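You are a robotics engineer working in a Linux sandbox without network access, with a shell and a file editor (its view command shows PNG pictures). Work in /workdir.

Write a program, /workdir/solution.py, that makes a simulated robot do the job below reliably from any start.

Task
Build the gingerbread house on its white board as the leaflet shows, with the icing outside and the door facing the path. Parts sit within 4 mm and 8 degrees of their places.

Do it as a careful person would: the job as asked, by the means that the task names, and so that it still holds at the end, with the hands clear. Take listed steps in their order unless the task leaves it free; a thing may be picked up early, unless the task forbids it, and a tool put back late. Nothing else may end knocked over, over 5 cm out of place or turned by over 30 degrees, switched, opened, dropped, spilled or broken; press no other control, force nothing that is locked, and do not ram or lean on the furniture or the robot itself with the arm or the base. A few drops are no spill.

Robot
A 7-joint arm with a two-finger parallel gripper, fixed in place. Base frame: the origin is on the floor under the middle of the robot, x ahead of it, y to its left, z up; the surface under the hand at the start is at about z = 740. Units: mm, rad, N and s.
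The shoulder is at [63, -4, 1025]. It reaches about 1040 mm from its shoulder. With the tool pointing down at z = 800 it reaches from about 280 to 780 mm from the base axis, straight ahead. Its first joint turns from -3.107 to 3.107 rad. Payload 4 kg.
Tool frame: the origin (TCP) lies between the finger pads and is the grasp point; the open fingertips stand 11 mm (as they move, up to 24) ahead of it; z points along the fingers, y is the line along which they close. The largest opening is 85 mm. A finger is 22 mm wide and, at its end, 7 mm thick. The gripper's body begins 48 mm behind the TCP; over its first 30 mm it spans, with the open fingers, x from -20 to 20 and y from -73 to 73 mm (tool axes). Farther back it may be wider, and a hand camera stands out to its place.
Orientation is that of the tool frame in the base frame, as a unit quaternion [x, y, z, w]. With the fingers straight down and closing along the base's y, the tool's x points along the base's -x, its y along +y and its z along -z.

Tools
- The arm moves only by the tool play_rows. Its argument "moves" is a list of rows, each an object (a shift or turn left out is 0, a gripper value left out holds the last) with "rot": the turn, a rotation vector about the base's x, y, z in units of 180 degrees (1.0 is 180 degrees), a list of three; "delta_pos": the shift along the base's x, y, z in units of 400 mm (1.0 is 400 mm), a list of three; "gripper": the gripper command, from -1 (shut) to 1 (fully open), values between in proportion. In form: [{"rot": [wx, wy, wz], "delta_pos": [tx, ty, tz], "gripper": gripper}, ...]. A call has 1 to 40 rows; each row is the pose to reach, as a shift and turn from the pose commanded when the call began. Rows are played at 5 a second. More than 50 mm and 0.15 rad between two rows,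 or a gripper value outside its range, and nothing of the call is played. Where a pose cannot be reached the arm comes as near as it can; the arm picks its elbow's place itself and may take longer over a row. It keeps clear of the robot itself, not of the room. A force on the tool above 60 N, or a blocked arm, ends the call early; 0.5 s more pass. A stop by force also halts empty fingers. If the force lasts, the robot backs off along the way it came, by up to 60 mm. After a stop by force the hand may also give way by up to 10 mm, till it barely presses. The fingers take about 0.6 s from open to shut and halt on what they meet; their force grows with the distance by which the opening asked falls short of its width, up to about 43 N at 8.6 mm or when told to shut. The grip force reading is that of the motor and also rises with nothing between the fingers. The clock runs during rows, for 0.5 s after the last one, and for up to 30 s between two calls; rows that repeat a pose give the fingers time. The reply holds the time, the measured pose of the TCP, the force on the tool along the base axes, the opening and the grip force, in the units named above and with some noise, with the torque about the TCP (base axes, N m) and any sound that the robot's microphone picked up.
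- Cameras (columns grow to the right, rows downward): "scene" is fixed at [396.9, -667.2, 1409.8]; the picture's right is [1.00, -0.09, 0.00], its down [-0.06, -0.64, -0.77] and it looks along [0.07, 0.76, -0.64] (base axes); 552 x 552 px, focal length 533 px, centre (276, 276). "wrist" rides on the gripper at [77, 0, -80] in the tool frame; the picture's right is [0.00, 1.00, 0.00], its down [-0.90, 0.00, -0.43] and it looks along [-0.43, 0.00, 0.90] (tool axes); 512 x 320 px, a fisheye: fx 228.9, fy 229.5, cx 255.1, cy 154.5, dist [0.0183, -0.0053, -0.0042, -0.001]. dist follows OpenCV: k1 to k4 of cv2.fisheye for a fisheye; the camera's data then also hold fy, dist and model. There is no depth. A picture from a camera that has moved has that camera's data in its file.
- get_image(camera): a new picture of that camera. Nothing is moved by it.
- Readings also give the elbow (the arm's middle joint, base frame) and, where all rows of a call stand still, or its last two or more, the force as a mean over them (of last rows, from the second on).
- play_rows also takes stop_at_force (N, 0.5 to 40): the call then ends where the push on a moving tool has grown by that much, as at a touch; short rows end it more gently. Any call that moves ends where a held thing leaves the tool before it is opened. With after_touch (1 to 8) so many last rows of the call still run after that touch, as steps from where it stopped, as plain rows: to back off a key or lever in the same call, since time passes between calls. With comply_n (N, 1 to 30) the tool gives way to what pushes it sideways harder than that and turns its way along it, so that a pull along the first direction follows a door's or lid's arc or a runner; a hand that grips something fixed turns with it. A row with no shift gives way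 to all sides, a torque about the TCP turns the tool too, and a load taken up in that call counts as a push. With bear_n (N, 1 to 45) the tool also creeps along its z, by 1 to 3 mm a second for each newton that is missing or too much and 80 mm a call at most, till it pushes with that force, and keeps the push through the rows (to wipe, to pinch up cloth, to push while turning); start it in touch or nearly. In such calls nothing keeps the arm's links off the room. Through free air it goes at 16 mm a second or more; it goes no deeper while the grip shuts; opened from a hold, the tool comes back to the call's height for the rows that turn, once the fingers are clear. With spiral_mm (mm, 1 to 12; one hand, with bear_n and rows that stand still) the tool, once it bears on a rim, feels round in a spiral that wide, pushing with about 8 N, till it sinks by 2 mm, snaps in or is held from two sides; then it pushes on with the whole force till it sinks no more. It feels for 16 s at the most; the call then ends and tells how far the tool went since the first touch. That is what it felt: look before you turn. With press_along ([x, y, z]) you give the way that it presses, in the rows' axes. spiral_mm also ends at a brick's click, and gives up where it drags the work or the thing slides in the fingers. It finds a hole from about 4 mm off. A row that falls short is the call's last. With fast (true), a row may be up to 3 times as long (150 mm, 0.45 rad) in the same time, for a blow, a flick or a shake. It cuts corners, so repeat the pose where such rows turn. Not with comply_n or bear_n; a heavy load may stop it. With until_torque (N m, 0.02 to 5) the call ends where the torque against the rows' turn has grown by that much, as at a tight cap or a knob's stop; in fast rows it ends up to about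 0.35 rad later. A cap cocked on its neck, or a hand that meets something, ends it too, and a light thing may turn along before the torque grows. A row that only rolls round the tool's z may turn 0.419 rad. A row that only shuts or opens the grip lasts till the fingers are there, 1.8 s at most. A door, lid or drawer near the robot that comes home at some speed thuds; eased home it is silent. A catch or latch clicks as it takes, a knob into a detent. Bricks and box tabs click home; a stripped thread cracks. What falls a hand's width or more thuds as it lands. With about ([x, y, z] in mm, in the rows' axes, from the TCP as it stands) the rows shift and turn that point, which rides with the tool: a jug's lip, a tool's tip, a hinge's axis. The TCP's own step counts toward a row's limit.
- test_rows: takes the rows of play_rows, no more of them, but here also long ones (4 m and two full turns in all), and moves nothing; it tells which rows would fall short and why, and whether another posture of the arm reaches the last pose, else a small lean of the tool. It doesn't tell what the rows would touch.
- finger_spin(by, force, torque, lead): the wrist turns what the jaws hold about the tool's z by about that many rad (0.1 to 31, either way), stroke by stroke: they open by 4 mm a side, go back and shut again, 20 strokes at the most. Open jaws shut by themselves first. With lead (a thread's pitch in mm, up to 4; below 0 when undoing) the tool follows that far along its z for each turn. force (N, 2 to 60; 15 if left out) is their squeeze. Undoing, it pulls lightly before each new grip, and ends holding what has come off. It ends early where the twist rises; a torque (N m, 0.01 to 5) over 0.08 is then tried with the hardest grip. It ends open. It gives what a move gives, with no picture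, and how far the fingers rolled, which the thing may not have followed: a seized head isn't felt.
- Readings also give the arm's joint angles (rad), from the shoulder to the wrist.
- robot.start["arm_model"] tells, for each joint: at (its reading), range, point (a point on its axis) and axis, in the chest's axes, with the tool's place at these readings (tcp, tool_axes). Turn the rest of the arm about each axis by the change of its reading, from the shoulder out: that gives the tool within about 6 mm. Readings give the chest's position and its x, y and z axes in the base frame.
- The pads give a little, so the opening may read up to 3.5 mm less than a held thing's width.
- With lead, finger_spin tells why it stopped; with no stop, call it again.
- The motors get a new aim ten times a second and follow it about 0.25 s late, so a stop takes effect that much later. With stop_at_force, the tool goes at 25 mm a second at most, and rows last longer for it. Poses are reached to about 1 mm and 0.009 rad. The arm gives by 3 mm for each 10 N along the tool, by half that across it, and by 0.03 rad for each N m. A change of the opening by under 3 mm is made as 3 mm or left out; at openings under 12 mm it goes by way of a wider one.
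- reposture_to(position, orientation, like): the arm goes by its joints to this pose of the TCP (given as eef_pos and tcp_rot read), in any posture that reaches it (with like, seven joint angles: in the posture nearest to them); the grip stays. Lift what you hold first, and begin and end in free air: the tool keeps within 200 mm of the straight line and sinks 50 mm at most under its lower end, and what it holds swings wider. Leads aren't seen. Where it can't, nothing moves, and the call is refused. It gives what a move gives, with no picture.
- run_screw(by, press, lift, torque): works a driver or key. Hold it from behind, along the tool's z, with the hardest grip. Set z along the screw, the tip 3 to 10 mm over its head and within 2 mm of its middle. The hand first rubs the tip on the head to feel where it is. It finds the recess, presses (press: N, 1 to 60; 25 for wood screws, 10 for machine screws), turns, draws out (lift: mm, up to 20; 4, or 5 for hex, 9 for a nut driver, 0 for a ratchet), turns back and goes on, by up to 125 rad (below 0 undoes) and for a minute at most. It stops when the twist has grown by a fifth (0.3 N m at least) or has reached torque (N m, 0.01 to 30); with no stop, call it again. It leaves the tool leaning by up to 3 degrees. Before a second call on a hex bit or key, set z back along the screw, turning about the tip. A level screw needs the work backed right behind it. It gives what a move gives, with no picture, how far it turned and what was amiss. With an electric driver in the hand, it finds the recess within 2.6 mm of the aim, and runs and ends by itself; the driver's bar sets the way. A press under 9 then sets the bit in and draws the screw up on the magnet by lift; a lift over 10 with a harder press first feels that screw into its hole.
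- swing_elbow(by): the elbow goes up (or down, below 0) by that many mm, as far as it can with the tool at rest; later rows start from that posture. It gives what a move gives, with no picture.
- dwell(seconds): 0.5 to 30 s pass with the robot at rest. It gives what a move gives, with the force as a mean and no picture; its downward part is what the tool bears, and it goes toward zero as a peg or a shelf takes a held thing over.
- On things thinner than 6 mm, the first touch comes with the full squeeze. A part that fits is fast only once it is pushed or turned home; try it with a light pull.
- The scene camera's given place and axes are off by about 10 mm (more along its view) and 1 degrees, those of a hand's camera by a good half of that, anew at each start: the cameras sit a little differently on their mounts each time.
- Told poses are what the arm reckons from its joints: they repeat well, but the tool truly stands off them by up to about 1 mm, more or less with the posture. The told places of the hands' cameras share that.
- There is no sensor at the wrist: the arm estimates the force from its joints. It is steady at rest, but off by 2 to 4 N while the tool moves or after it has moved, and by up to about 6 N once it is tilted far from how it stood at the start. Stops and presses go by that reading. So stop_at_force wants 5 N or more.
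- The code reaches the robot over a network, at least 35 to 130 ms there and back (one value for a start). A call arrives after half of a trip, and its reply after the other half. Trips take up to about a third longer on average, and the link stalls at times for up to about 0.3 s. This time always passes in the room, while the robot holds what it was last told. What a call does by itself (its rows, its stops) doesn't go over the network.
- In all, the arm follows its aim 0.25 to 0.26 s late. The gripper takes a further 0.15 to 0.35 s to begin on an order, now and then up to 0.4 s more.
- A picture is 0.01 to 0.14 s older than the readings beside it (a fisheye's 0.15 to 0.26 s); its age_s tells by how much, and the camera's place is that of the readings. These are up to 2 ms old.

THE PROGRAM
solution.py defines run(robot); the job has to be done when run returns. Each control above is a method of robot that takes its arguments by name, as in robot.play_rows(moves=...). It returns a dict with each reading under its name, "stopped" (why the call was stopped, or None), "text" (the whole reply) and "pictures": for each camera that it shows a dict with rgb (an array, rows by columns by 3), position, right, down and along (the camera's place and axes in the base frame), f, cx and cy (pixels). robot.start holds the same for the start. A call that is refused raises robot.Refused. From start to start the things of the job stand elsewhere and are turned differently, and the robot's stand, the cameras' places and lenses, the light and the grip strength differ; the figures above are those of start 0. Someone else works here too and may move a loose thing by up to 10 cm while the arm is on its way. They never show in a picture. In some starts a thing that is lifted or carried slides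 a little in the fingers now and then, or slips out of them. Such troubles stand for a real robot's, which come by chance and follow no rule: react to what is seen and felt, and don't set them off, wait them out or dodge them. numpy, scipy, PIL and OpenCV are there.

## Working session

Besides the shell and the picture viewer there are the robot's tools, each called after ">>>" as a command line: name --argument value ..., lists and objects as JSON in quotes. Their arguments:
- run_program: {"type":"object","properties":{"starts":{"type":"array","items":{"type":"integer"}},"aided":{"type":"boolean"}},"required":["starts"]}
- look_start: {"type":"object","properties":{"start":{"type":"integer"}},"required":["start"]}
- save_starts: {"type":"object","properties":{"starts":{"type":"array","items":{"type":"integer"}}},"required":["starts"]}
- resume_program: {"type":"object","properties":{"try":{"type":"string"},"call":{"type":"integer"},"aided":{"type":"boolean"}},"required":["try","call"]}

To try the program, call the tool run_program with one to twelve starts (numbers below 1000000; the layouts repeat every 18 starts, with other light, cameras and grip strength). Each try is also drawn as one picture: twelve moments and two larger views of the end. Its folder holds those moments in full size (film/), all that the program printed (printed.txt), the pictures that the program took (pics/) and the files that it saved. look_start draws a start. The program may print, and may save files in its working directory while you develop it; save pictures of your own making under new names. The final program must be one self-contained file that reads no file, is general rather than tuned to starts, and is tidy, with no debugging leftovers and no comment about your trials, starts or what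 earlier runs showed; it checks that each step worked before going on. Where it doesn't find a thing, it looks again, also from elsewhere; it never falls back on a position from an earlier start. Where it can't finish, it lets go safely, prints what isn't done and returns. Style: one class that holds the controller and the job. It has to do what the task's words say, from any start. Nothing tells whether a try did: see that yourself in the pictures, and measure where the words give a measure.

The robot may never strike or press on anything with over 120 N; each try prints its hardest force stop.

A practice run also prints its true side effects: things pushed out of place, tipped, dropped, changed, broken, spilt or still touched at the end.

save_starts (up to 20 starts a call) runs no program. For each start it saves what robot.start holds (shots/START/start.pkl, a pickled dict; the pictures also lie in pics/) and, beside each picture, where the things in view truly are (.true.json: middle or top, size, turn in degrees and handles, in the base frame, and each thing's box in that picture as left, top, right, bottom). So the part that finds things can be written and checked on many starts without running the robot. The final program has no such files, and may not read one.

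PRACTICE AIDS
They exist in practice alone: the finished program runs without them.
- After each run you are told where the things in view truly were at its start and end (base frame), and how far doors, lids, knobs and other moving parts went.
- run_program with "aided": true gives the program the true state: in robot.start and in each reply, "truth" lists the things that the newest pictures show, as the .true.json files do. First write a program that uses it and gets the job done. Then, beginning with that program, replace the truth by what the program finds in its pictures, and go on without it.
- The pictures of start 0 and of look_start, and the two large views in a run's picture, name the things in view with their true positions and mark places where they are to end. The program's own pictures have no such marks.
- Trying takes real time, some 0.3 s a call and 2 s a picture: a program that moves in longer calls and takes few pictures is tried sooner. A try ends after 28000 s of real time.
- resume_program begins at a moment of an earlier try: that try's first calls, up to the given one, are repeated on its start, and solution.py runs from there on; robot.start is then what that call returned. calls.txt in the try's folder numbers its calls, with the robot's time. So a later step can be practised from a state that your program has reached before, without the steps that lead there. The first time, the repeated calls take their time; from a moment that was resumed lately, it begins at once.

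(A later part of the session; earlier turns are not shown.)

```bash
cd /workdir && sed -n 1,420p ginger.py
```

```text
"""Builds the gingerbread house of the leaflet on its slotted board."""
import functools
import itertools
from types import SimpleNamespace

import cv2
import numpy as np
from scipy.ndimage import gaussian_filter1d, map_coordinates
from scipy.spatial import ConvexHull
from scipy.spatial.transform import Rotation

TABLE = 740.0
VERTICAL = np.array([0.0, 0.0, 1.0])
SHOULDER = np.array([60.0, 0.0, 1025.0])
UPPER_ARM, FOREARM, HAND = 420.7, 314.5, 309.5
FINGERTIP, LIFT, PINCH = 24.0, 28.0, 32.0
SHORTEST_SPAN, LONGEST_SPAN, FULL_SPAN = 265.0, 727.0, 734.5
PLAIN, WHITE, GINGER, WOOD, RED, GREEN, DARK, INK, BRIGHT, HIDDEN = range(10)
TINTS = np.array([[0.92, 0.92, 0.92], [1.0, 1.0, 1.0], [0.7, 0.42, 0.22], [1.05, 0.87, 0.6], [0.7, 0.2, 0.25],
                  [0.2, 0.4, 0.2], [0.3, 0.3, 0.3], [0.5, 0.35, 0.3], [1.12, 1.15, 1.17], [0.2, 0.2, 0.2]])
SURVEY = [(600, 70), (600, -230), (560, 380)]
ASTRAY = [2, 0, 2, 0, 3, 0]
FLAT_SLIDE = np.array([1, 0, 1, 0, 1, 0])
SPREADS = {"roof": [8, 8, 4, 3, 3, 5], "chimney": [8, 8, 0.05, 0.1, 0.1, 5]}
SURE = {"board": 0.6, "rack": 0.7, "tray": 0.6, "leaflet": 0.45}


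def pose(x=0.0, y=0.0, z=0.0, roll=0.0, pitch=0.0, yaw=0.0):
    """A 4x4 pose from millimetres and degrees about the fixed x, y and z axes."""
    result = np.eye(4)
    result[:3, :3] = Rotation.from_euler("xyz", [roll, pitch, yaw], degrees=True).as_matrix()
    result[:3, 3] = x, y, z
    return result


def nudge(step):
    """A 4x4 pose from a shift and a rotation vector."""
    result = pose(*step[:3])
    result[:3, :3] = Rotation.from_rotvec(step[3:]).as_matrix()
    return result


def offset(start, end):
    """The shift and rotation vector from one pose to another, in the first one's axes."""
    change = np.linalg.inv(start) @ end
    return np.r_[change[:3, 3], Rotation.from_matrix(change[:3, :3]).as_rotvec()]


def placed(frame, points):
    return points @ frame[:3, :3].T + frame[:3, 3]


def way_up(frame):
    """The way in which a part comes off its seat: along its own z, or straight up if it lies."""
    return frame[:3, 2] if frame[2, 2] > 0.7 else VERTICAL


def above(frame, height):
    return pose(*way_up(frame) * height) @ frame


def rise(seat, frame):
    return (frame - seat)[:3, 3] @ way_up(seat)


def levelled(frame, height):
    return pose(*frame[:2, 3], height, yaw=np.degrees(np.arctan2(frame[1, 0], frame[0, 0])))


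def resting(body, turn, height):
    """The pose of a shape that is turned in some way, with its middle over the origin and its underside at a height."""
    return pose(*-placed(turn, body.centre)[:2], height - placed(turn, body.corners)[:, 2].min()) @ turn


def unit(vectors):
    return vectors / (np.linalg.norm(vectors, axis=-1, keepdims=True) + 1e-12)


def box(xs, ys, zs):
    return list(itertools.product(xs, ys, zs))


def upright(outline, ys=(-3.5, 3.5)):
    return [(x, y, z) for x, z in outline for y in ys]


def level(outline, zs):
    return [(x, y, z) for x, y in outline for z in zs]


def arc(x, y, radius, start=0, end=360, count=13, squash=1.0):
    angles = np.radians(np.linspace(start, end, count))
    return list(zip(x + radius * np.cos(angles), y + squash * radius * np.sin(angles)))


def turned(profile, count=17):
    return [point for radius, z in profile for point in level(arc(0, 0, radius, count=count), [z])]


def mirrored(outline):
    return outline + [(-x, z) for x, z in reversed(outline)]


def dots_along(corners, spacing):
    """Evenly spread points on a polyline, with their tangents."""
    rows = []
    for start, end in zip(np.array(corners[:-1], float), np.array(corners[1:], float)):
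        count = max(1, round(np.linalg.norm(end - start) / spacing))
        rows += [np.r_[start + (end - start) * (k + 0.5) / count, unit(end - start)] for k in range(count)]
    return rows


def shape(pieces, icing=(), spacing=4.0):
    """A body of convex coloured pieces: its planes, surface points, edges and icing lines."""
    planes, cloud, edges, skins = [], [], [], {}
    for colour, corners in pieces:
        hull = ConvexHull(np.array(corners, float))
        planes.append(np.unique(hull.equations.round(5) + 0.0, axis=0))
        for face, (triangle, others) in enumerate(zip(hull.simplices, hull.neighbors)):
            points = hull.points[triangle]
            count = int(np.linalg.norm(points - np.roll(points, 1, 0), axis=1).max() / spacing) + 1
            shares = np.array([(i, j, count - i - j) for i in range(count + 1) for j in range(count + 1 - i)])
            cloud += list(shares @ points / count)
            area = np.linalg.norm(np.cross(points[1] - points[0], points[2] - points[0]))
            skins.setdefault(colour, []).append((area, points))
            for k, other in enumerate(others):
                if other > face and hull.equations[face, :3] @ hull.equations[other, :3] < 0.999:
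                    edges += dots_along(np.delete(points, k, 0), spacing)
    cloud, edges = np.array(cloud), np.array(edges)
    cloud = cloud[np.unique((cloud / [spacing, spacing, spacing]).round(), axis=0, return_index=True)[1]]
    edges = edges[np.unique(edges[:, :3].round(), axis=0, return_index=True)[1]]
    corners = np.vstack([corners for _, corners in pieces])
    centre = (corners.min(0) + corners.max(0)) / 2
    counts = [len(group) for group in planes]
    chance, probes = np.random.default_rng(0), []
    for areas, triangles in (map(np.array, zip(*skin)) for skin in skins.values()):
        chosen = triangles[chance.choice(len(areas), 70, p=areas / areas.sum())]
        probes.append(np.einsum("nk,nkj->nj", chance.dirichlet([1, 1, 1], 70), chosen))
    rim = edges[chance.choice(len(edges), 120), :3]
    probes.append(rim + 8 * unit((rim - centre) / np.ptp(corners, axis=0)))
    return SimpleNamespace(
        planes=np.vstack(planes), owner=np.repeat(np.arange(len(counts)), counts),
        starts=np.cumsum([0] + counts[:-1]), colours=np.array([colour for colour, _ in pieces]),
        corners=corners, cloud=np.vstack([cloud, corners]), edges=edges, probes=np.vstack(probes),
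        icing=np.array([dot for line in icing for dot in dots_along(line, spacing)]).reshape(-1, 6),
        centre=centre, radius=np.linalg.norm(corners - centre, axis=1).max())


def tab(half):
    return GINGER, box((-half, half), (-3.5, 3.5), (0, -8)) + box((2 - half, half - 2), (-1.5, 1.5), [-10])


def piped(outline):
    return upright(outline, [-3.9])


def gable_shape(door):
    pieces = [(GINGER, upright(mirrored([(55, 0), (55, 65), (0, 111.15)]))), tab(30)]
    peg = upright([(28.3, 0), (28.3, 9), (30.7, 12), (41.9, 12), (44.3, 9), (44.3, 0)])
    pieces += [(GINGER, placed(pose(z=111.15, pitch=40, yaw=yaw), np.array(peg))) for yaw in (0, 180)]
    icing = [piped(mirrored([(51, 3), (51, 62.5), (0.01, 105.5)]))]
    if door:
        doorway = [(15.5, 2)] + arc(0, 35.2, 15.5, 0, 180, 9) + [(-15.5, 2)]
        return shape(pieces + [(RED, upright(doorway, (-3.7, -3)))], icing + [piped(doorway)])
    frame = mirrored([(0.01, 37.5), (14, 37.5), (14, 65.5), (0.01, 65.5)])
    return shape(pieces + [(HIDDEN, box((-12, 12), (-3.6, 3.6), (40, 64)))], icing + [piped(frame)])


def wall_shape():
    windows = [(WHITE, box((x - 12.5, x + 12.5), (-4, -3), (16.5, 41.5))) for x in (-22.5, 22.5)]
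    scallops = [piped(arc(x, 58, 7.5, 200, 340, 5)) for x in np.arange(-37.5, 38, 15)]
    return shape([(GINGER, box((-49, 49), (-3.5, 3.5), (0, 63))), tab(24)] + windows, scallops)


def tree_shape():
    tiers = [mirrored(side) for side in ([(22, 0), (9.4, 23)], [(18, 23), (7, 44)], [(13, 44), (0, 66)])]
    painted = [mirrored(side)
               for side in ([(19.4, 1.5), (7.7, 23)], [(15.4, 24.5), (5.3, 44)], [(10.4, 45.5), (0, 63)])]
    return shape([(GINGER, upright(tier)) for tier in tiers] + [tab(8)]
                 + [(GREEN, upright(tier, (-3.8, -3))) for tier in painted], spacing=3)


def roof_shape():
    pieces = [(GINGER, box(xs, (-44, top), (0, 7)))
              for xs, top in (((-70, -9.8), 43.6), ((-9.8, 9.8), 35.5), ((9.8, 70), 43.6))]
    pieces += [(DARK, box((x - 4.6, x + 4.6), (-1.15, 16.65), (-0.1, 7.1))) for x in (-53.5, 53.5)]
    pieces.append((RED, turned([(9.2, 7), (9.2, 15), (8, 19.5), (4.6, 23), (0.5, 24)])))
    rows = {31: np.arange(-60, 61, 15), 13.6: (-37.5, -22.5, 22.5, 37.5), -3.4: (-30, -15, 15, 30),
            -16.6: np.arange(-52.5, 53, 15), -30.6: np.arange(-60, 61, 15)}
    return shape(pieces, [level(arc(x, y, 7.5, 205, 335, 4), [7.4]) for y, xs in rows.items() for x in xs])


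def chimney_shape():
    pieces = [(WHITE, box((-17.6, 17.6), (-9.1, 9.1), (50.7, 54.6))),
              (GINGER, box((-17, 17), (-8, 8), (20.5, 50.5))),
              (GINGER, upright(mirrored([(4, 0), (6, 2), (6, 20.5)]), (-8, 8)))]
    pieces += [(GINGER, upright([(6 * s, 20.5), (17 * s, 11.5), (17 * s, 20.5)], (-8, 8))) for s in (-1, 1)]
    return shape(pieces, [upright([(-15, z), (15, z)], [y]) for z in (30, 40) for y in (-8.4, 8.4)], spacing=3)


def stick_shape():
    ball = turned(arc(0, 61.5, 8.5, -80, 80, 7))
    return shape([(RED, ball), (WHITE, turned([(3.5, 0), (5, 1.5), (5, 55)]))], spacing=3)


def board_shape():
    slots = [(0, 71.3, 30.5, 3.9), (0, -35.3, 30.5, 3.9), (51.4, 18, 3.9, 24.6), (-51.4, 18, 3.9, 24.6),
             (98.6, -54.7, 8.5, 3.9), (-98.6, -54.7, 8.5, 3.9)]
    pieces = [(BRIGHT, box((-130, 130), (-100, 100), (-20, 0))),
              (RED, box((-130.3, 130.3), (-100.3, 100.3), (-16, -4)))]
    pieces += [(DARK, box((x - a, x + a), (y - b, y + b), (-1, 0.05))) for x, y, a, b in slots]
    pieces += [(DARK, level(arc(x, -79.7, 5.35), (-1, 0.05))) for x in (-35.9, 35.9)]
    pieces += [(GINGER, level(arc(0, y, 11, count=17, squash=0.67), (-0.2, 0.3))) for y in (-53, -71, -89)]
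    return shape(pieces, spacing=6)


def fingertip(gap):
    """How far the fingertips stand ahead of the TCP at an opening."""
    return FINGERTIP - 57 * (1 - np.sqrt(1 - ((gap / 2 - 5) / 57) ** 2))


def hand_shape(gap, fingers_only=False):
    """The gripper at an opening, with its camera and the wrist, in tool axes."""
    half, tip = gap / 2, fingertip(gap)
    pieces = [box((-20, 20), (-75, 75), (-78, -48)),
              box((-38, 38), (-45, 45), [-100]) + box((-22, 22), (-70, 70), [-78]),
              turned([(47, -100), (47, -HAND - 46)], 9),
              box((66, 102), (-14, 14), (-120, -80)) + box([38], (-14, 14), (-132, -103)),
              box((-57, -30), (-20, 20), (-128, -84)), box((0, 83), (-47, 47), (-166, -138))]
    for s in (-1, 1):
        pieces.append(box((-11, 11), (s * half, s * (half + 7)), (tip, tip - 37.5))
                      + box((-11, 11), [s * (half + 14)], (tip - 6.5, tip - 37.5)))
        pieces.append(box((-14, 14), (s * (half + 2), s * (half + 15)), [tip - 28])
                      + box((-20, 20), (s * (half + 4), s * (half + 37 - 0.13 * gap)), [tip - 44])
                      + box((-20, 20), (s * 8, s * (64 + 0.13 * gap)), [-65]))
    return shape([(HIDDEN, piece) for piece in (pieces[:1] + pieces[6:] if fingers_only else pieces)], spacing=40)


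def cast(body, origin, rays):
    """Where rays first meet a shape: distance, colour and surface normal, all in the shape's axes."""
    distance, colour, normal = np.full(len(rays), np.inf), np.zeros(len(rays), int), np.zeros((len(rays), 3))
    middle = body.centre - origin
    near = np.flatnonzero(middle @ middle - (unit(rays) @ middle) ** 2 < body.radius ** 2 + 1)
    slope = rays[near] @ body.planes[:, :3].T + 1e-12
    reach = -(body.planes[:, :3] @ origin + body.planes[:, 3]) / slope
    inward = np.where(slope < 0, reach, -np.inf)
    enter = np.maximum.reduceat(inward, body.starts, axis=1)
    leave = np.minimum.reduceat(np.where(slope > 0, reach, np.inf), body.starts, axis=1)
    enter[(enter > leave) | (enter < 0)] = np.inf
    piece = enter.argmin(1)
    distance[near], colour[near] = enter.min(1), body.colours[piece]
    normal[near] = body.planes[np.where(body.owner == piece[:, None], inward, -np.inf).argmax(1), :3]
    return distance, colour, normal


def leaflet_shape():
    """The leaflet leans back from its lower edge; its brown pictures tell where it stands."""
    pictures = [(96, 52, 25, 24), (-95, 58, 24, 22), (-40, 235, 10, 11), (55, 232, 17, 12), (147, 232, 19, 14),
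                (-147, 138, 17, 16), (-50, 112, 25, 10), (50, 137, 19, 16), (150, 137, 19, 16)]
    pieces = [(WHITE, box((-210, 210), (0, 3), (0, 297)))]
    pieces += [(INK, box((x - a, x + a), (-0.3, 1), (z - b, z + b))) for x, z, a, b in pictures]
    return shape([(colour, placed(pose(roll=-27), np.array(corners))) for colour, corners in pieces], spacing=12)


def rack_shape(half_width):
    return shape([(WOOD, box((-half_width, half_width), (-150, 150), (-16, 0)))], spacing=8)


def gap_to(body, points):
    """How near the points come to a shape, negative if one is inside."""
    low, high = body.corners.min(0) - 40, body.corners.max(0) + 40
    points = points[((points > low) & (points < high)).all(1)]
    sides = points @ body.planes[:, :3].T + body.planes[:, 3]
    return np.maximum.reduceat(sides, body.starts, axis=1).min(initial=40.0)


def wrist_of(tool):
    return tool[:3, 3] - HAND * tool[:3, 2] - SHOULDER


def arm_joints(tool):
    """Joint angles for a tool pose with the elbow up, or None where the arm can't get there."""
    wrist = wrist_of(tool)
    span = np.linalg.norm(wrist)
    if not SHORTEST_SPAN < span < FULL_SPAN:
        return None
    elbow = np.arccos((span ** 2 - UPPER_ARM ** 2 - FOREARM ** 2) / (2 * UPPER_ARM * FOREARM))
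    turn = np.arctan2(wrist[1], wrist[0])
    lean = np.arccos(wrist[2] / span) - np.arcsin(FOREARM * np.sin(elbow) / span)
    rest = Rotation.from_euler("ZY", [turn, lean + elbow]).as_matrix().T @ tool[:3, :3] * [-1, -1, 1]
    joints = np.array([turn, lean, 0, elbow, -np.arctan2(rest[1, 2], rest[0, 2]), np.arccos(rest[2, 2]),
                       -np.arctan2(rest[2, 1], -rest[2, 0])])
    return joints if abs(turn) < 1.6 and abs(joints[4]) < 2.8 and joints[5] < 2.04 else None


def tool_poses(joints):
    """The tool's poses for rows of joint angles with the elbow up."""
    upper = Rotation.from_euler("ZY", joints[:, :2])
    lower = Rotation.from_euler("ZY", np.c_[joints[:, 0], joints[:, 1] + joints[:, 3]])
    axes = (lower * Rotation.from_euler("ZYZ", joints[:, 4:] * [-1, 1, -1])).as_matrix() * [-1, -1, 1]
    poses = np.tile(np.eye(4), (len(joints), 1, 1))
    poses[:, :3, :3] = axes
    poses[:, :3, 3] = (SHOULDER + upper.apply([0, 0, UPPER_ARM]) + lower.apply([0, 0, FOREARM])
                       + HAND * axes[:, :, 2])
    return poses


def strain(tool):
    """How awkward a tool pose is for the arm: 0 is easy, infinite is out of reach."""
    joints = arm_joints(tool)
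    if (joints is None or np.linalg.norm(wrist_of(tool)) > LONGEST_SPAN
            or abs(joints[4]) > 2.3 or not 0.15 < joints[5] < 1.98 or abs(joints[6]) > 2.85):
        return np.inf
    excess = [0.75 - joints[3], joints[3] - 2.2, joints[5] - 1.75, 0.5 - joints[5], abs(joints[6]) - 2.5]
    return 60 * np.maximum(excess, 0).sum()


def straight(start, end, step, turn=6.3):
    """Poses on the straight way from one pose to another, some mm or degrees apart, the first one left out."""
    change = offset(start, end)
    count = int(max(np.linalg.norm(change[:3]) / step, np.degrees(np.linalg.norm(change[3:])) / turn)) + 1
    return [start @ nudge(change * k / count) for k in range(1, count + 1)]


def swing(stations, fineness=1):
    """Poses on the way through these joint angles, a row apart or some times finer."""
    poses = []
    for start, end in zip(stations[:-1], stations[1:]):
        rough = tool_poses(np.linspace(start, end, 9))
        steps = np.array([offset(a, b) for a, b in zip(rough[:-1], rough[1:])])
        count = int(8 * max(np.linalg.norm(steps[:, :3], axis=1).max() / 32,
                            np.linalg.norm(steps[:, 3:], axis=1).max() / 0.12)) + 1
        poses += list(tool_poses(np.linspace(start, end, count * fineness + 1)[1:]))
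        poses.append(poses[-1])
    return poses


def raised(tool, height):
    """A tool pose lifted by some height, and pointed outward where the arm would be too short for that."""
    lifted = pose(z=height) @ tool
    outward = Rotation.from_rotvec(unit(np.cross(wrist_of(tool), VERTICAL)) * np.radians(0.5)).as_matrix()
    for _ in range(80):
        joints = arm_joints(lifted)
        if np.linalg.norm(wrist_of(lifted)) > LONGEST_SPAN or (joints is not None and joints[5] > 1.95):
            lifted[:3, :3] = outward @ lifted[:3, :3]
    return lifted


def ramp(values, low, high):
    return np.clip((values - low) / (high - low), 0, 1)


def likenesses(rgb):
    """For each pixel of a white-balanced picture, how much it looks like each of the colours."""
    red, green, blue = np.moveaxis(np.log(cv2.GaussianBlur(rgb, (0, 0), 0.7) + 0.03), 2, 0)
    hue, strength = np.degrees(np.arctan2(green - blue, red - green)), np.hypot(red - green, green - blue)
    maps = np.zeros(rgb.shape[:2] + (HIDDEN + 1,), np.float32)
    tinted, grey = ramp(strength, 0.1, 0.25), ramp(strength, 0.3, 0.15)
    woody = ramp(hue, 49, 54) * ramp(strength, 0.68, 0.55)
    maps[..., WOOD] = tinted * woody * ramp(hue, 80, 70)
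    maps[..., GINGER] = tinted * (1 - woody) * ramp(hue, 20, 32) * ramp(hue, 70, 60) * ramp(red, -1.2, -0.7)
    maps[..., RED] = ramp(strength, 0.15, 0.4) * ramp(np.abs(hue), 30, 18)
    maps[..., GREEN] = tinted * ramp(hue, 68, 85)
    maps[..., WHITE] = grey * ramp(green, -0.6, -0.2)
    maps[..., BRIGHT] = maps[..., WHITE] * (0.6 + 0.4 * ramp(green, 0.0, 0.12))
    maps[..., DARK] = ramp(cv2.morphologyEx(green, cv2.MORPH_BLACKHAT, np.ones((17, 17))), 0.15, 0.6)
    maps[..., INK] = ramp(green, -0.1, -0.5) * ramp(strength, 0.04, 0.15)
    return maps


def project(picture, points):
    """Pixels of points in the base frame; far outside the picture for those that the lens doesn't see."""
    local = placed(np.linalg.inv(picture.told @ picture.eye.local), points)
    side = np.hypot(local[..., 0], local[..., 1]) + 1e-9
    angle = np.arctan2(side, local[..., 2])
    if picture.dist is None:
        radius = np.tan(np.minimum(angle, 1.4))
    else:
        radius = np.where(angle > 1.3, 9, angle * np.polyval(picture.dist, angle ** 2))
    return local[..., :2] * (radius / side)[..., None] * picture.focal + picture.centre


def sight(picture, pixels):
    """The camera's place and the rays through some pixels, in the base frame."""
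    flat = (pixels - picture.centre) / picture.focal
    radius = np.linalg.norm(flat, axis=1)
    angle = np.arctan(radius)
    for _ in range(0 if picture.dist is None else 4):
        angle = radius / np.polyval(picture.dist, np.minimum(angle, 1.4) ** 2)
    frame = picture.told @ picture.eye.local
    return frame[:3, 3], np.c_[unit(flat) * np.sin(angle)[:, None], np.cos(angle)] @ frame[:3, :3].T


def in_view(picture, pixels, border=3):
    inside = ((pixels >= border) & (pixels <= np.array(picture.rgb.shape[1::-1]) - 1 - border)).all(-1)
    return inside & (picture.dist is None or np.linalg.norm(pixels - picture.centre, axis=-1) < 243)


def sampled(image, pixels):
    """An image's values at a table of pixels."""
    return cv2.remap(image, pixels.astype(np.float32), None, cv2.INTER_CUBIC, borderMode=cv2.BORDER_REPLICATE)


def border(half_length, half_width):
    """Frames on the edges of a plate round the origin: x along the edge, y into the plate."""
    halves = half_length, half_width
    return [pose(yaw=90 * k) @ pose(share * halves[k % 2], -halves[1 - k % 2])
            for k in range(4) for share in (-0.72, -0.33, 0.33, 0.72)]


def near(first, second, distance, angle):
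    change = offset(first, second)
    return np.linalg.norm(change[:3]) < distance and np.linalg.norm(change[3:]) < np.radians(angle)


DOWN = pose(pitch=180)
CAMERA = pose(77, 0, -80, roll=-25.48, yaw=90)
ROOF = pose(z=111.15, roll=40) @ pose(y=-44.05)

# The leaflet's steps: the part, its places on the board, and the side step that keeps it off its neighbours.
```

```bash
cd /workdir && sed -n 420,800p ginger.py
```

```text
# The leaflet's steps: the part, its places on the board, and the side step that keeps it off its neighbours.
STEPS = [("window gable", [pose(0, 71.3, yaw=180)], 0),
         ("wall", [pose(51.4, 17.7, yaw=90), pose(-51.4, 17.7, yaw=-90)], 5),
         ("door gable", [pose(0, -35.4)], 6),
         ("roof", [pose(0, 18, yaw=90) @ ROOF, pose(0, 18, yaw=-90) @ ROOF], 0),
         ("chimney", [pose(0, 18, 94.7)], 0),
         ("tree", [pose(98.6, -54.7), pose(-98.6, -54.7)], 0),
         ("stick", [pose(35.9, -79.7, -10), pose(-35.9, -79.7, -10)], 0)]

# How each kind of part is handled, in mm and degrees.
# pivots: grasp points (x, z, price); yaws: ways of gripping; turns: ways of sitting in its place;
# gap, grip: the opening before and while it is held; depth: of the fingertips beyond the grasp point;
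# foot: how deep it goes in; hover: how high the hand waits over it; spare: how far it may slide in the fingers;
# play, slack: spreads of its pose in a slot and in the fingers; upsets: wrong poses that it can rest in;
# rims: grasps for when it lies (y, z, axis to close along, width, depth); edges: where a finger may get under it;
# stands, lies: how it can be set down loose.
ASKEW = [pose(z=6), pose(7, 0, 6.5, pitch=-8), pose(-7, 0, 6.5, pitch=8)]
PLATE = dict(yaws=(0, 180), turns=(0,), width=7, gap=26, grip=0, depth=12, foot=10, hover=45, spare=12, stands=[],
             play=[0.4, 0.4, 0.2, 0.8, 0.2, 0.3], slack=[0.7, 0.3, 0.3, 0.3, 0.5, 0.3])
GABLE = dict(PLATE, pivots=[(0, 90, 0)], rims=[(0, 91.5, 0, 79.6, 2.3)],
             upsets=[pose(roll=6.8), pose(roll=-6.8)] + ASKEW)
KINDS = {
    "window gable": GABLE,
    "door gable": GABLE,
    "wall": dict(PLATE, gap=22, hover=40, upsets=ASKEW, rims=[(0, 26.5, 2, 73, 2.3)],
                 pivots=[(0, 50, 0), (0, 59, 10), (22, 57, 14), (-22, 57, 14), (33, 57, 20), (-33, 57, 20)],
                 stands=[pose(pitch=90), pose(pitch=-90)]),
    "tree": dict(PLATE, pivots=[(0, 46, 0)], upsets=[pose(z=6)], rims=[(0, 23.3, 0, 36, 2.3)]),
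    "roof": dict(pivots=[(0, 19.5, 0)], yaws=range(0, 360, 30), turns=(0,), width=18.4, gap=44, grip=13.5, depth=10,
                 foot=12, hover=35, spare=4, play=[0.8, 0.8, 0.5, 1, 0.5, 0.5], slack=[1.5, 1.5, 1.5, 3, 3, 4],
                 upsets=[pose(z=6)], rims=[(-4.25, 3.5, 1, 79.5, 1.5)], stands=[pose()],
                 lies=[pose(roll=159.5), pose(roll=-159.5)], edges=[pose(z=3.5) @ edge for edge in border(70, 44)]),
    "chimney": dict(pivots=[(0, 48, 0)], yaws=(0, 90, 180, 270), turns=(0, 180), width=19, gap=44, grip=0, depth=10,
                    foot=24, hover=35, spare=6, play=[1, 1.5, 0.5, 2, 2, 3], slack=[1, 0.5, 0.3, 1, 1, 1],
                    upsets=[pose(z=9), pose(z=18)], rims=[(0, 40, 0, 35, 6.5), (0, 40, 1, 18, 10)], stands=[pose()]),
    "stick": dict(pivots=[(0, 61.5, 0)], yaws=range(0, 360, 30), turns=range(0, 360, 30), width=17, gap=40, grip=13,
                  depth=9, foot=10, hover=35, spare=4, play=[0.4, 0.4, 0.2, 1.5, 1.5, 0],
                  slack=[0.4, 0.4, 0.3, 0.4, 0.4, 0], rims=[(0, 36, 0, 11, 5)], stands=[],
                  upsets=[pose(roll=6 + yaw % 60 / 5, yaw=yaw) @ pose(yaw=-yaw) for yaw in range(0, 360, 30)])}


class HouseBuilder:
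    """Keeps a model of the table up to date from pictures, and moves the parts to their places."""

    def __init__(self, robot):
        self.robot = robot
        self.hand = SimpleNamespace(name="hand", parent=None, local=None)
        self.pinch = SimpleNamespace(name="pinch", number=None, local=np.eye(4))
        self.eyes = {name: SimpleNamespace(name=name, local=np.eye(4), white=None) for name in ("scene", "wrist")}
        self.bias, self.opening, self.picture = np.zeros(3), 85.0, None
        self.things, self.origins, self.hand_shapes = [], {}, {}
        self.note(robot.start)
        self.board = self.add("board", board_shape(), BRIGHT, height=20, shifted=False)
        self.rack = self.add("rack", rack_shape(85), WOOD, height=16, shifted=False)
        self.tray = self.add("tray", rack_shape(90), WOOD, height=16)
        self.leaflet = self.add("leaflet", leaflet_shape(), WHITE, height=0)
        self.add("window gable", gable_shape(False), GINGER, self.rack, pose(0, 120))
        self.add("door gable", gable_shape(True), GINGER, self.rack, pose(0, 60))
        for y in (-60, 0):
            self.add("wall", wall_shape(), GINGER, self.rack, pose(0, y))
        for x in (-42, 42):
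            self.add("tree", tree_shape(), GINGER, self.rack, pose(x, -120))
        self.roofs = [self.add("roof", roof_shape(), GINGER, height=16) for _ in range(2)]
        self.chimney = self.add("chimney", chimney_shape(), GINGER, height=0)
        for x in (-60, 60):
            self.add("stick", stick_shape(), RED, self.tray, pose(x, 125, -10))
        self.parts = [thing for thing in self.things if thing.name in KINDS]

    # The model of the table

    def add(self, name, body, colour, parent=None, seat=None, **traits):
        """A thing's pose is local to its parent. A part has a seat there, and an anchor from which it is fitted."""
        thing = SimpleNamespace(name=name, number=len(self.things), shape=body, colour=colour, parent=parent,
                                local=seat, seat=seat, anchor=seat, lost=None, tumbled=False,
                                **{"edges": [], "lies": [pose(roll=90), pose(roll=-90)], **KINDS.get(name, {})},
                                **traits)
        self.things.append(thing)
        return thing

    def where(self, thing, picture=None):
        """A thing's pose in the base frame, now or at the time of a picture; None if it isn't known."""
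        if thing is None:
            return np.eye(4)
        if thing is self.hand and picture is not None:
            return picture.tool @ np.diag([1, 1 - self.pinch.local[1, 3] / 100, 1, 1])
        frame = self.where(thing.parent, picture)
        return None if frame is None or thing.local is None else frame @ thing.local

    def settle(self, part, holder, seat):
        """Notes that a part rests at a seat of a holder, or of the table."""
        if holder is self.tray and part.name == "roof":
            holder, seat = None, self.tray.local @ seat
        part.parent, part.local, part.seat, part.anchor = holder, seat, seat, seat

    def misplaced(self, part):
        change = offset(part.seat, part.anchor)
        return change[2] > 3.5 or np.linalg.norm(change[3:5]) > np.radians(3)

    def family(self, thing):
        return [thing] + [kin for other in self.things if other.parent is thing for kin in self.family(other)]

    def held(self):
        return next((part for part in self.parts if part.parent is self.hand), None)

    def hand_at(self, gap, fingers_only=False):
        key = int(round(gap)), fingers_only
        if key not in self.hand_shapes:
            self.hand_shapes[key] = hand_shape(*key)
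        return self.hand_shapes[key]

    def obstacles(self, *left_out):
        return np.vstack([np.zeros((0, 3))] + [
            placed(self.where(thing), thing.shape.cloud) for thing in self.things
            if self.where(thing) is not None and thing.parent is not self.hand and thing not in left_out])

    def clearance(self, part):
        """How far a loose part is from the table or the nearest other thing, negative if it is inside."""
        points = placed(part.local, part.shape.cloud)
        return min(points[:, 2].min() - TABLE,
                   *(gap_to(thing.shape, placed(np.linalg.inv(self.where(thing)), points)) for thing in self.things
                     if thing is not part and self.where(thing) is not None))

    def bodies(self, tool, gap, load):
        return [(self.hand_at(gap), tool)] + ([(load.shape, tool @ load.local)] if load else [])

    def underside(self, tool, gap, load):
        return min(placed(frame, body.corners)[:, 2].min() for body, frame in self.bodies(tool, gap, load))

    def room(self, tool, points, gap, load=None):
        """The least distance of the hand, and of a part that it holds, from the table and the points."""
        gaps = [gap_to(body, placed(np.linalg.inv(frame), points)) for body, frame in self.bodies(tool, gap, load)]
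        return min(self.underside(tool, gap, load) - TABLE, *gaps)

    # Seeing

    def look(self, camera="wrist"):
        return self.develop(camera, self.robot.get_image(camera=camera)["pictures"][camera])

    def develop(self, camera, data):
        told = pose(*data["position"])
        told[:3, :3] = Rotation.from_matrix(np.array([data["right"], data["down"], data["along"]]).T).as_matrix()
        if camera == "wrist":
            tool = told @ np.linalg.inv(CAMERA)
            self.bias += 0.4 * (tool - self.hand.local)[:3, 3]
            self.hand.local = tool
        picture = SimpleNamespace(
            eye=self.eyes[camera], told=told, tool=self.hand.local, gap=self.reply["finger_gap"],
            rgb=np.asarray(data["rgb"], np.float32), centre=np.array([data["cx"], data["cy"]]),
            focal=np.array([data["f"], data.get("fy", data["f"])]),
            dist=np.r_[np.array(data["dist"])[::-1], 1] if "dist" in data else None)
        if picture.eye.white is None:
            pixels = project(picture, np.array(box(np.arange(380, 760, 8), np.arange(-300, 440, 8), [TABLE])))
            colours = sampled(picture.rgb, pixels[in_view(picture, pixels)][None])[0]
            picture.eye.white = np.median(colours[colours[:, 2] >= np.median(colours[:, 2])], axis=0)
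        picture.rgb = picture.rgb / picture.eye.white
        picture.maps = likenesses(picture.rgb)
        return picture

    def expect(self, picture, pixels, only=None):
        """What some pixels should show: distance, colour, surface normal and the thing's number."""
        origin, rays = sight(picture, pixels)
        distance = (TABLE - origin[2]) / np.minimum(rays[:, 2], -1e-3)
        colour, owner = np.full(len(rays), PLAIN), np.full(len(rays), -1)
        normal = np.tile(VERTICAL, (len(rays), 1))
        bodies = [(thing.number, thing.shape, self.where(thing, picture)) for thing in only or self.things]
        if only is None:
            bodies.append((-1, self.hand_at(picture.gap, picture.eye.name == "wrist"), picture.tool))
        for number, body, frame in bodies:
            if frame is not None:
                inverse = np.linalg.inv(frame)
                hit = cast(body, placed(inverse, origin), rays @ inverse[:3, :3].T)
                nearer = hit[0] < distance
                distance[nearer], colour[nearer], owner[nearer] = hit[0][nearer], hit[1][nearer], number
                normal[nearer] = hit[2][nearer] @ frame[:3, :3].T
        return SimpleNamespace(distance=distance, colour=colour, normal=normal, owner=owner,
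                               points=origin + rays * distance[:, None])

    def marks(self, picture, things, reach):
        """Dots on the things' visible edges and icing lines, each with the picture's answer across it."""
        dots, owners, icing = [], [], []
        for thing in things:
            frame, own = self.where(thing, picture), np.vstack([thing.shape.edges, thing.shape.icing])
            dots.append(np.c_[placed(frame, own[:, :3]), own[:, 3:] @ frame[:3, :3].T])
            owners += [thing.number] * len(own)
            icing += [False] * len(thing.shape.edges) + [True] * len(thing.shape.icing)
        dots, owners, icing = np.vstack(dots), np.array(owners), np.array(icing)
        pixels = project(picture, dots[:, :3])
        dots, owners, icing, pixels = (a[in_view(picture, pixels, 5)] for a in (dots, owners, icing, pixels))
        along = (project(picture, dots[:, :3] + dots[:, 3:] * 0.01) - pixels) / 0.01
        across = unit(along)[:, ::-1] * [1, -1]
        rays = dots[:, :3] - (picture.told @ picture.eye.local)[:3, 3]
        distance = np.linalg.norm(rays, axis=1)
        grain = distance / picture.focal[0]
        seen = self.expect(picture, np.vstack([pixels + across * s for s in (-1.3, -0.02, 0.02, 1.3)]))
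        depth, colour, normal = (np.array(np.split(a, 4)) for a in (seen.distance, seen.colour, seen.normal))
        same = colour[:-1] == colour[1:]
        even = same & ((normal[:-1] * normal[1:]).sum(2) > 0.85)
        border, crease = same[0] & ~same[1] & same[2], even[0] & same[1] & ~even[1] & even[2] & ~icing
        facing = np.abs((normal[1] * unit(rays)).sum(1)) > 0.3
        keep = np.flatnonzero(
            (np.abs(depth[1:3] - distance).min(0) < np.where(icing, 3, 1)) & (colour != HIDDEN).all(0)
            & (np.linalg.norm(along, axis=1) * grain > 0.25) & np.where(icing, facing, border | crease))
        if not len(keep):
            return None
        faint = (np.isin(colour[1:3], (WHITE, PLAIN, BRIGHT)).all(0) & ~icing
                 & ((colour[1:3] == WHITE).any(0) | crease))
        points, owners, icing, pixels, across, grain, crease, faint = (
            a[keep] for a in (dots[:, :3], owners, icing, pixels, across, grain, crease, faint))
        steps = np.arange(-reach - 3, reach + 3.01, 0.5)
        line = pixels[:, None] + across[:, None] * steps[:, None]
        profile = sum(sampled(picture.rgb, line + across[:, None, ::-1] * [s, -s]) for s in (-0.8, 0, 0.8)) / 3
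        slope = gaussian_filter1d(profile, 1.4, axis=1, order=1) * 2
        contrast = unit(TINTS[colour[2, keep]] - TINTS[colour[1, keep]])
        answer = np.where(crease[:, None], np.linalg.norm(slope, axis=2), (slope * contrast[:, None]).sum(2))
        halves = np.clip(2.4 / grain, 2, 6).astype(int)
        for half in set(halves[icing]):
            lines = icing & (halves == half)
            rise = gaussian_filter1d(profile[lines, :, 2], half / 2, order=1) * 2
            answer[lines] = np.sqrt(np.roll(rise, half, 1).clip(0) * np.roll(-rise, -half, 1).clip(0))
        answer = (answer.clip(0) * in_view(picture, line, 1))[:, 4:-4]
        before, top, after = answer[:, :-2], answer[:, 1:-1], answer[:, 2:]
        peak = (top > before) & (top >= after) & (top > 0.015)
        return SimpleNamespace(
            picture=picture, points=points, owners=owners, pixels=pixels, across=across, icing=icing,
            trust=np.where(faint, 0.15, np.where(crease, 0.3, 1.0)), leeway=np.maximum(1, 0.6 / grain),
            spot=steps[5:-5] + 0.25 * (before - after) / np.where(peak, before - 2 * top + after, -1),
            merit=peak * top ** 3 / (top ** 2 + 0.04 ** 2) / (answer.max(1, keepdims=True) + 1e-9))

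    def levers(self, marks, item):
        """How far each mark moves across itself, in pixels, for a step in each freedom of a thing or camera."""
        pull = np.stack([((project(marks.picture, marks.points + 0.01 * axis) - marks.pixels) * marks.across).sum(1)
                         for axis in np.eye(3)], 1) / 0.01
        if item is self.pinch:
            frame = marks.picture.tool
            sign = (marks.owners == self.held().number) * ((frame[:3, 3] - marks.points) @ frame[:3, 1]) / 100
        elif item.name in self.eyes:
            frame, sign = marks.picture.told @ item.local, np.full(len(pull), -1.0 * (marks.picture.eye is item))
        else:
            frame = self.where(item, marks.picture)
            sign = 1.0 * np.isin(marks.owners, [kin.number for kin in self.family(item)])
        turn = np.cross(marks.points - frame[:3, 3], pull)
        return np.c_[pull @ frame[:3, :3], turn @ frame[:3, :3]] * sign[:, None]

    def fit(self, pictures, free, reaches=(6, 3, 2)):
        """Moves things and cameras till their edges meet those in the pictures.

        Each entry of free is a thing or camera with the spreads of its six freedoms, in mm and degrees.
        Returns, for each, the share of its marks that was met; 0 where too few are in view.
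        """
        spreads = np.concatenate([np.r_[spread[:3], np.radians(spread[3:])] for _, spread in free]) + 1e-6
        origins = [item.local for item, _ in free]
        numbers = {kin.number for item, _ in free for kin in self.family(item) if item.name not in self.eyes}
        if free[0][0].name in self.eyes:
            numbers |= {thing.number for thing in self.things if thing is not self.leaflet}
        things = [thing for thing in self.things if thing.number in numbers and self.where(thing) is not None]
        for reach in reaches:
            found = [marks for marks in (self.marks(picture, things, reach) for picture in pictures) if marks]
            if not found:
                return [0.0] * len(free)
            levers = np.block([[self.levers(marks, item) for item, _ in free] for marks in found]) * spreads
            spot, merit, trust, leeway = (np.concatenate([getattr(marks, key) for marks in found])
                                          for key in ("spot", "merit", "trust", "leeway"))
            drift = np.concatenate([offset(origin, item.local) for origin, (item, _) in zip(origins, free)]) / spreads
            change = np.zeros(len(spreads))
            for width in np.geomspace(reach * 0.7, max(0.45, reach / 6), 10):
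                share = merit * np.exp(-0.5 * ((spot - (levers @ change)[:, None]) / width) ** 2)
                share /= share.sum(1, keepdims=True) + 0.15
                weight = share.sum(1) * trust / max(width, 0.6) ** 2
                aim = (share * spot).sum(1) / (share.sum(1) + 1e-9)
                change = np.linalg.solve(levers.T @ (levers * weight[:, None]) + np.eye(len(spreads)),
                                         levers.T @ (weight * aim) - drift)
            for (item, _), step in zip(free, (change * spreads).reshape(-1, 6)):
                item.local = item.local @ nudge(step)
        met = (merit * (np.abs(spot - (levers @ change)[:, None]) < leeway[:, None])).max(1) > 0.2
        return [met @ (trust * own) / max(trust @ own, 15) for own in levers.reshape(len(met), -1, 6).any(2).T]

    def probe(self, picture, thing, alone):
        """Points that should show the thing's colours, or lie just beside it, with their colours and weights."""
        family = self.family(thing)
        points = np.vstack([placed(self.where(kin, picture), kin.shape.probes[::1 if kin is thing else 3])
                            for kin in family])
        pixels = project(picture, points)
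        seen = self.expect(picture, pixels, family if alone else None)
        own = np.isin(seen.owner, [kin.number for kin in family])
        beside = ~own & (seen.colour != thing.colour) & (thing.colour != WHITE)
        keep = (own | beside) & (seen.colour != HIDDEN) & (alone | in_view(picture, pixels))
        points, colours = np.where(own[:, None], seen.points, points)[keep], np.where(own, seen.colour, PLAIN)[keep]
        weights = np.bincount(colours, minlength=1)[colours] ** -0.5
        return points, colours, weights / (weights.sum() + 1e-9)

    def colour_maps(self, picture, thing):
        maps = picture.maps.copy()
        maps[..., PLAIN] = (1 - maps[..., thing.colour]) * (0.5 + 0.5 * maps[..., [WHITE, WOOD]].max(2))
        return maps

    def likeness(self, picture, thing):
        """How well the picture's colours bear out where the thing is thought to be, from 0 to 1."""
        points, colours, weights = self.probe(picture, thing, False)
        column, row = project(picture, points).round().astype(int).T
        return self.colour_maps(picture, thing)[row, column, colours] @ weights * min((colours != PLAIN).sum() / 40, 1)

    def unexplained(self, picture, thing):
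        """Colour maps in which to look for a thing, with what the other things account for toned down."""
        before, thing.local = thing.local, None
        maps = self.colour_maps(picture, thing)
        grid = np.stack(np.meshgrid(np.arange(0, maps.shape[1], 2.0), np.arange(0, maps.shape[0], 2.0)), -1)
        seen = self.expect(picture, grid.reshape(-1, 2))
        known = np.where(thing.tumbled & (seen.owner == self.leaflet.number), INK, seen.colour).reshape(grid.shape[:2])
        known = np.where(in_view(picture, grid, 0), known, HIDDEN).repeat(2, 0).repeat(2, 1)
        for colour in (GINGER, RED, INK, WOOD):
            taken = np.isin(known, (GINGER, RED, INK, WOOD) if colour == INK else (colour, INK))
            maps[cv2.dilate(taken.astype(np.uint8), np.ones((3, 3))) > 0, colour] *= 0.3
        maps[known == HIDDEN] = 0.35
        thing.local = before
        return maps

    def candidates(self, picture, maps, thing, rest, centre, span, count):
        """The poses, within a span of a centre, at which the thing best fits the picture's colours."""
        cell = np.clip(thing.shape.radius / 35, 2.5, 4)
        inner = (np.array(span) / cell).astype(int)
        border = int((thing.shape.radius + np.linalg.norm(thing.shape.centre) + 20) / cell)
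        xs, ys = (centre[k] + cell * np.arange(-inner[k] - border, inner[k] + border + 1) for k in (0, 1))
        pixels, layers, found, apart = {}, {}, [], max(12, thing.shape.radius / 6)
        yaws = (-130, -50) if thing is self.leaflet else (0, 360)
        for yaw in np.arange(*yaws, min(np.degrees(11 / thing.shape.radius), 15)):
            thing.local = pose(centre[0], centre[1], yaw=yaw) @ rest
            score = np.zeros(2 * inner + 1, np.float32)
            for point, colour, weight in zip(*self.probe(picture, thing, True)):
                storey = round((point[2] - rest[2, 3]) / (2 * cell))
                if storey not in pixels:
                    plane = np.stack(np.broadcast_arrays(xs[:, None], ys, rest[2, 3] + storey * 2 * cell), -1)
                    pixels[storey] = project(picture, plane).astype(np.float32)
                if (storey, colour) not in layers:
                    layers[storey, colour] = cv2.GaussianBlur(cv2.remap(
                        maps[..., colour], pixels[storey], None, cv2.INTER_LINEAR, borderValue=0.35), (0, 0), 0.6)
                i, j = np.clip(((point[:2] - centre[:2]) / cell).round().astype(int) + border, 0, 2 * border)
                score += np.float32(weight) * layers[storey, colour][i:i + score.shape[0], j:j + score.shape[1]]
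            for _ in range(3):
                i, j = np.unravel_index(score.argmax(), score.shape)
                found.append((score[i, j], pose(xs[i + border], ys[j + border], yaw=yaw) @ rest))
                score[max(i - 8, 0):i + 9, max(j - 8, 0):j + 9] = 0
        best = []
        for _, frame in sorted(found, key=lambda entry: -entry[0]):
            if len(best) < count and not any(near(frame, other, apart, 23) for other in best):
                best.append(frame)
        return best

    def spread(self, thing):
        """How far a loose thing may be from where it is thought to be: it gets moved along what it rests on."""
        if thing.tumbled:
            up = np.abs(thing.local[2, :3])
            return np.r_[0.5 + 6 * np.sqrt(1.001 - up ** 2), 0.2 + 5 * up]
        return SPREADS.get(thing.name, [8, 8, 1, 0.1, 0.1, 5])

    def support(self, pictures, part, others):
        """The share of a part's marks that the pictures bear out, of those that would tell other poses from its own."""
        motions, met, total = np.array([offset(part.anchor, other) for other in others]).T, 0, 0
        for marks in filter(None, (self.marks(picture, [part], 2) for picture in pictures)):
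            weight = marks.trust * np.minimum((self.levers(marks, part) @ motions / 4) ** 2, 1).mean(1)
            met += weight @ (marks.merit * np.exp(-0.5 * (marks.spot / marks.leeway[:, None] / 0.8) ** 2)).max(1)
            total += weight.sum()
        return met / (total + 1) if total > (2 if part.parent is self.hand else 7) else np.nan

    def choose(self, pictures, part, others, spread, *extra):
        """Moves a part's anchor to one of some other poses, if the pictures clearly speak for that."""
        trials, before = [], [item.local for item, _ in extra]
        for start in [part.anchor] + others:
            part.local = start
            self.fit(pictures, [(part, np.hypot(spread, ASTRAY) if trials else spread), *extra],
                     (7, 4, 2) if part.name == "roof" else (5, 3, 2))
            trials.append((self.support(pictures, part, others), part.local))
            for (item, _), local in zip(extra, before):
                item.local = local
            if not trials[0][0] < 0.6:
                break
        share, local = max(trials, key=lambda trial: np.nan_to_num(trial[0]))
        moved = share > max(trials[0][0] + 0.2, 0.42) and np.isfinite(trials[0][0])
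        moved |= part.parent is self.hand and share > 0.55 and np.linalg.norm(offset(part.anchor, local)[[0, 2]]) > 2.5
        self.say("choose", part, [trial[0] for trial in trials], moved, offset(part.anchor, local))
        part.local = part.anchor = local if moved else part.anchor
```

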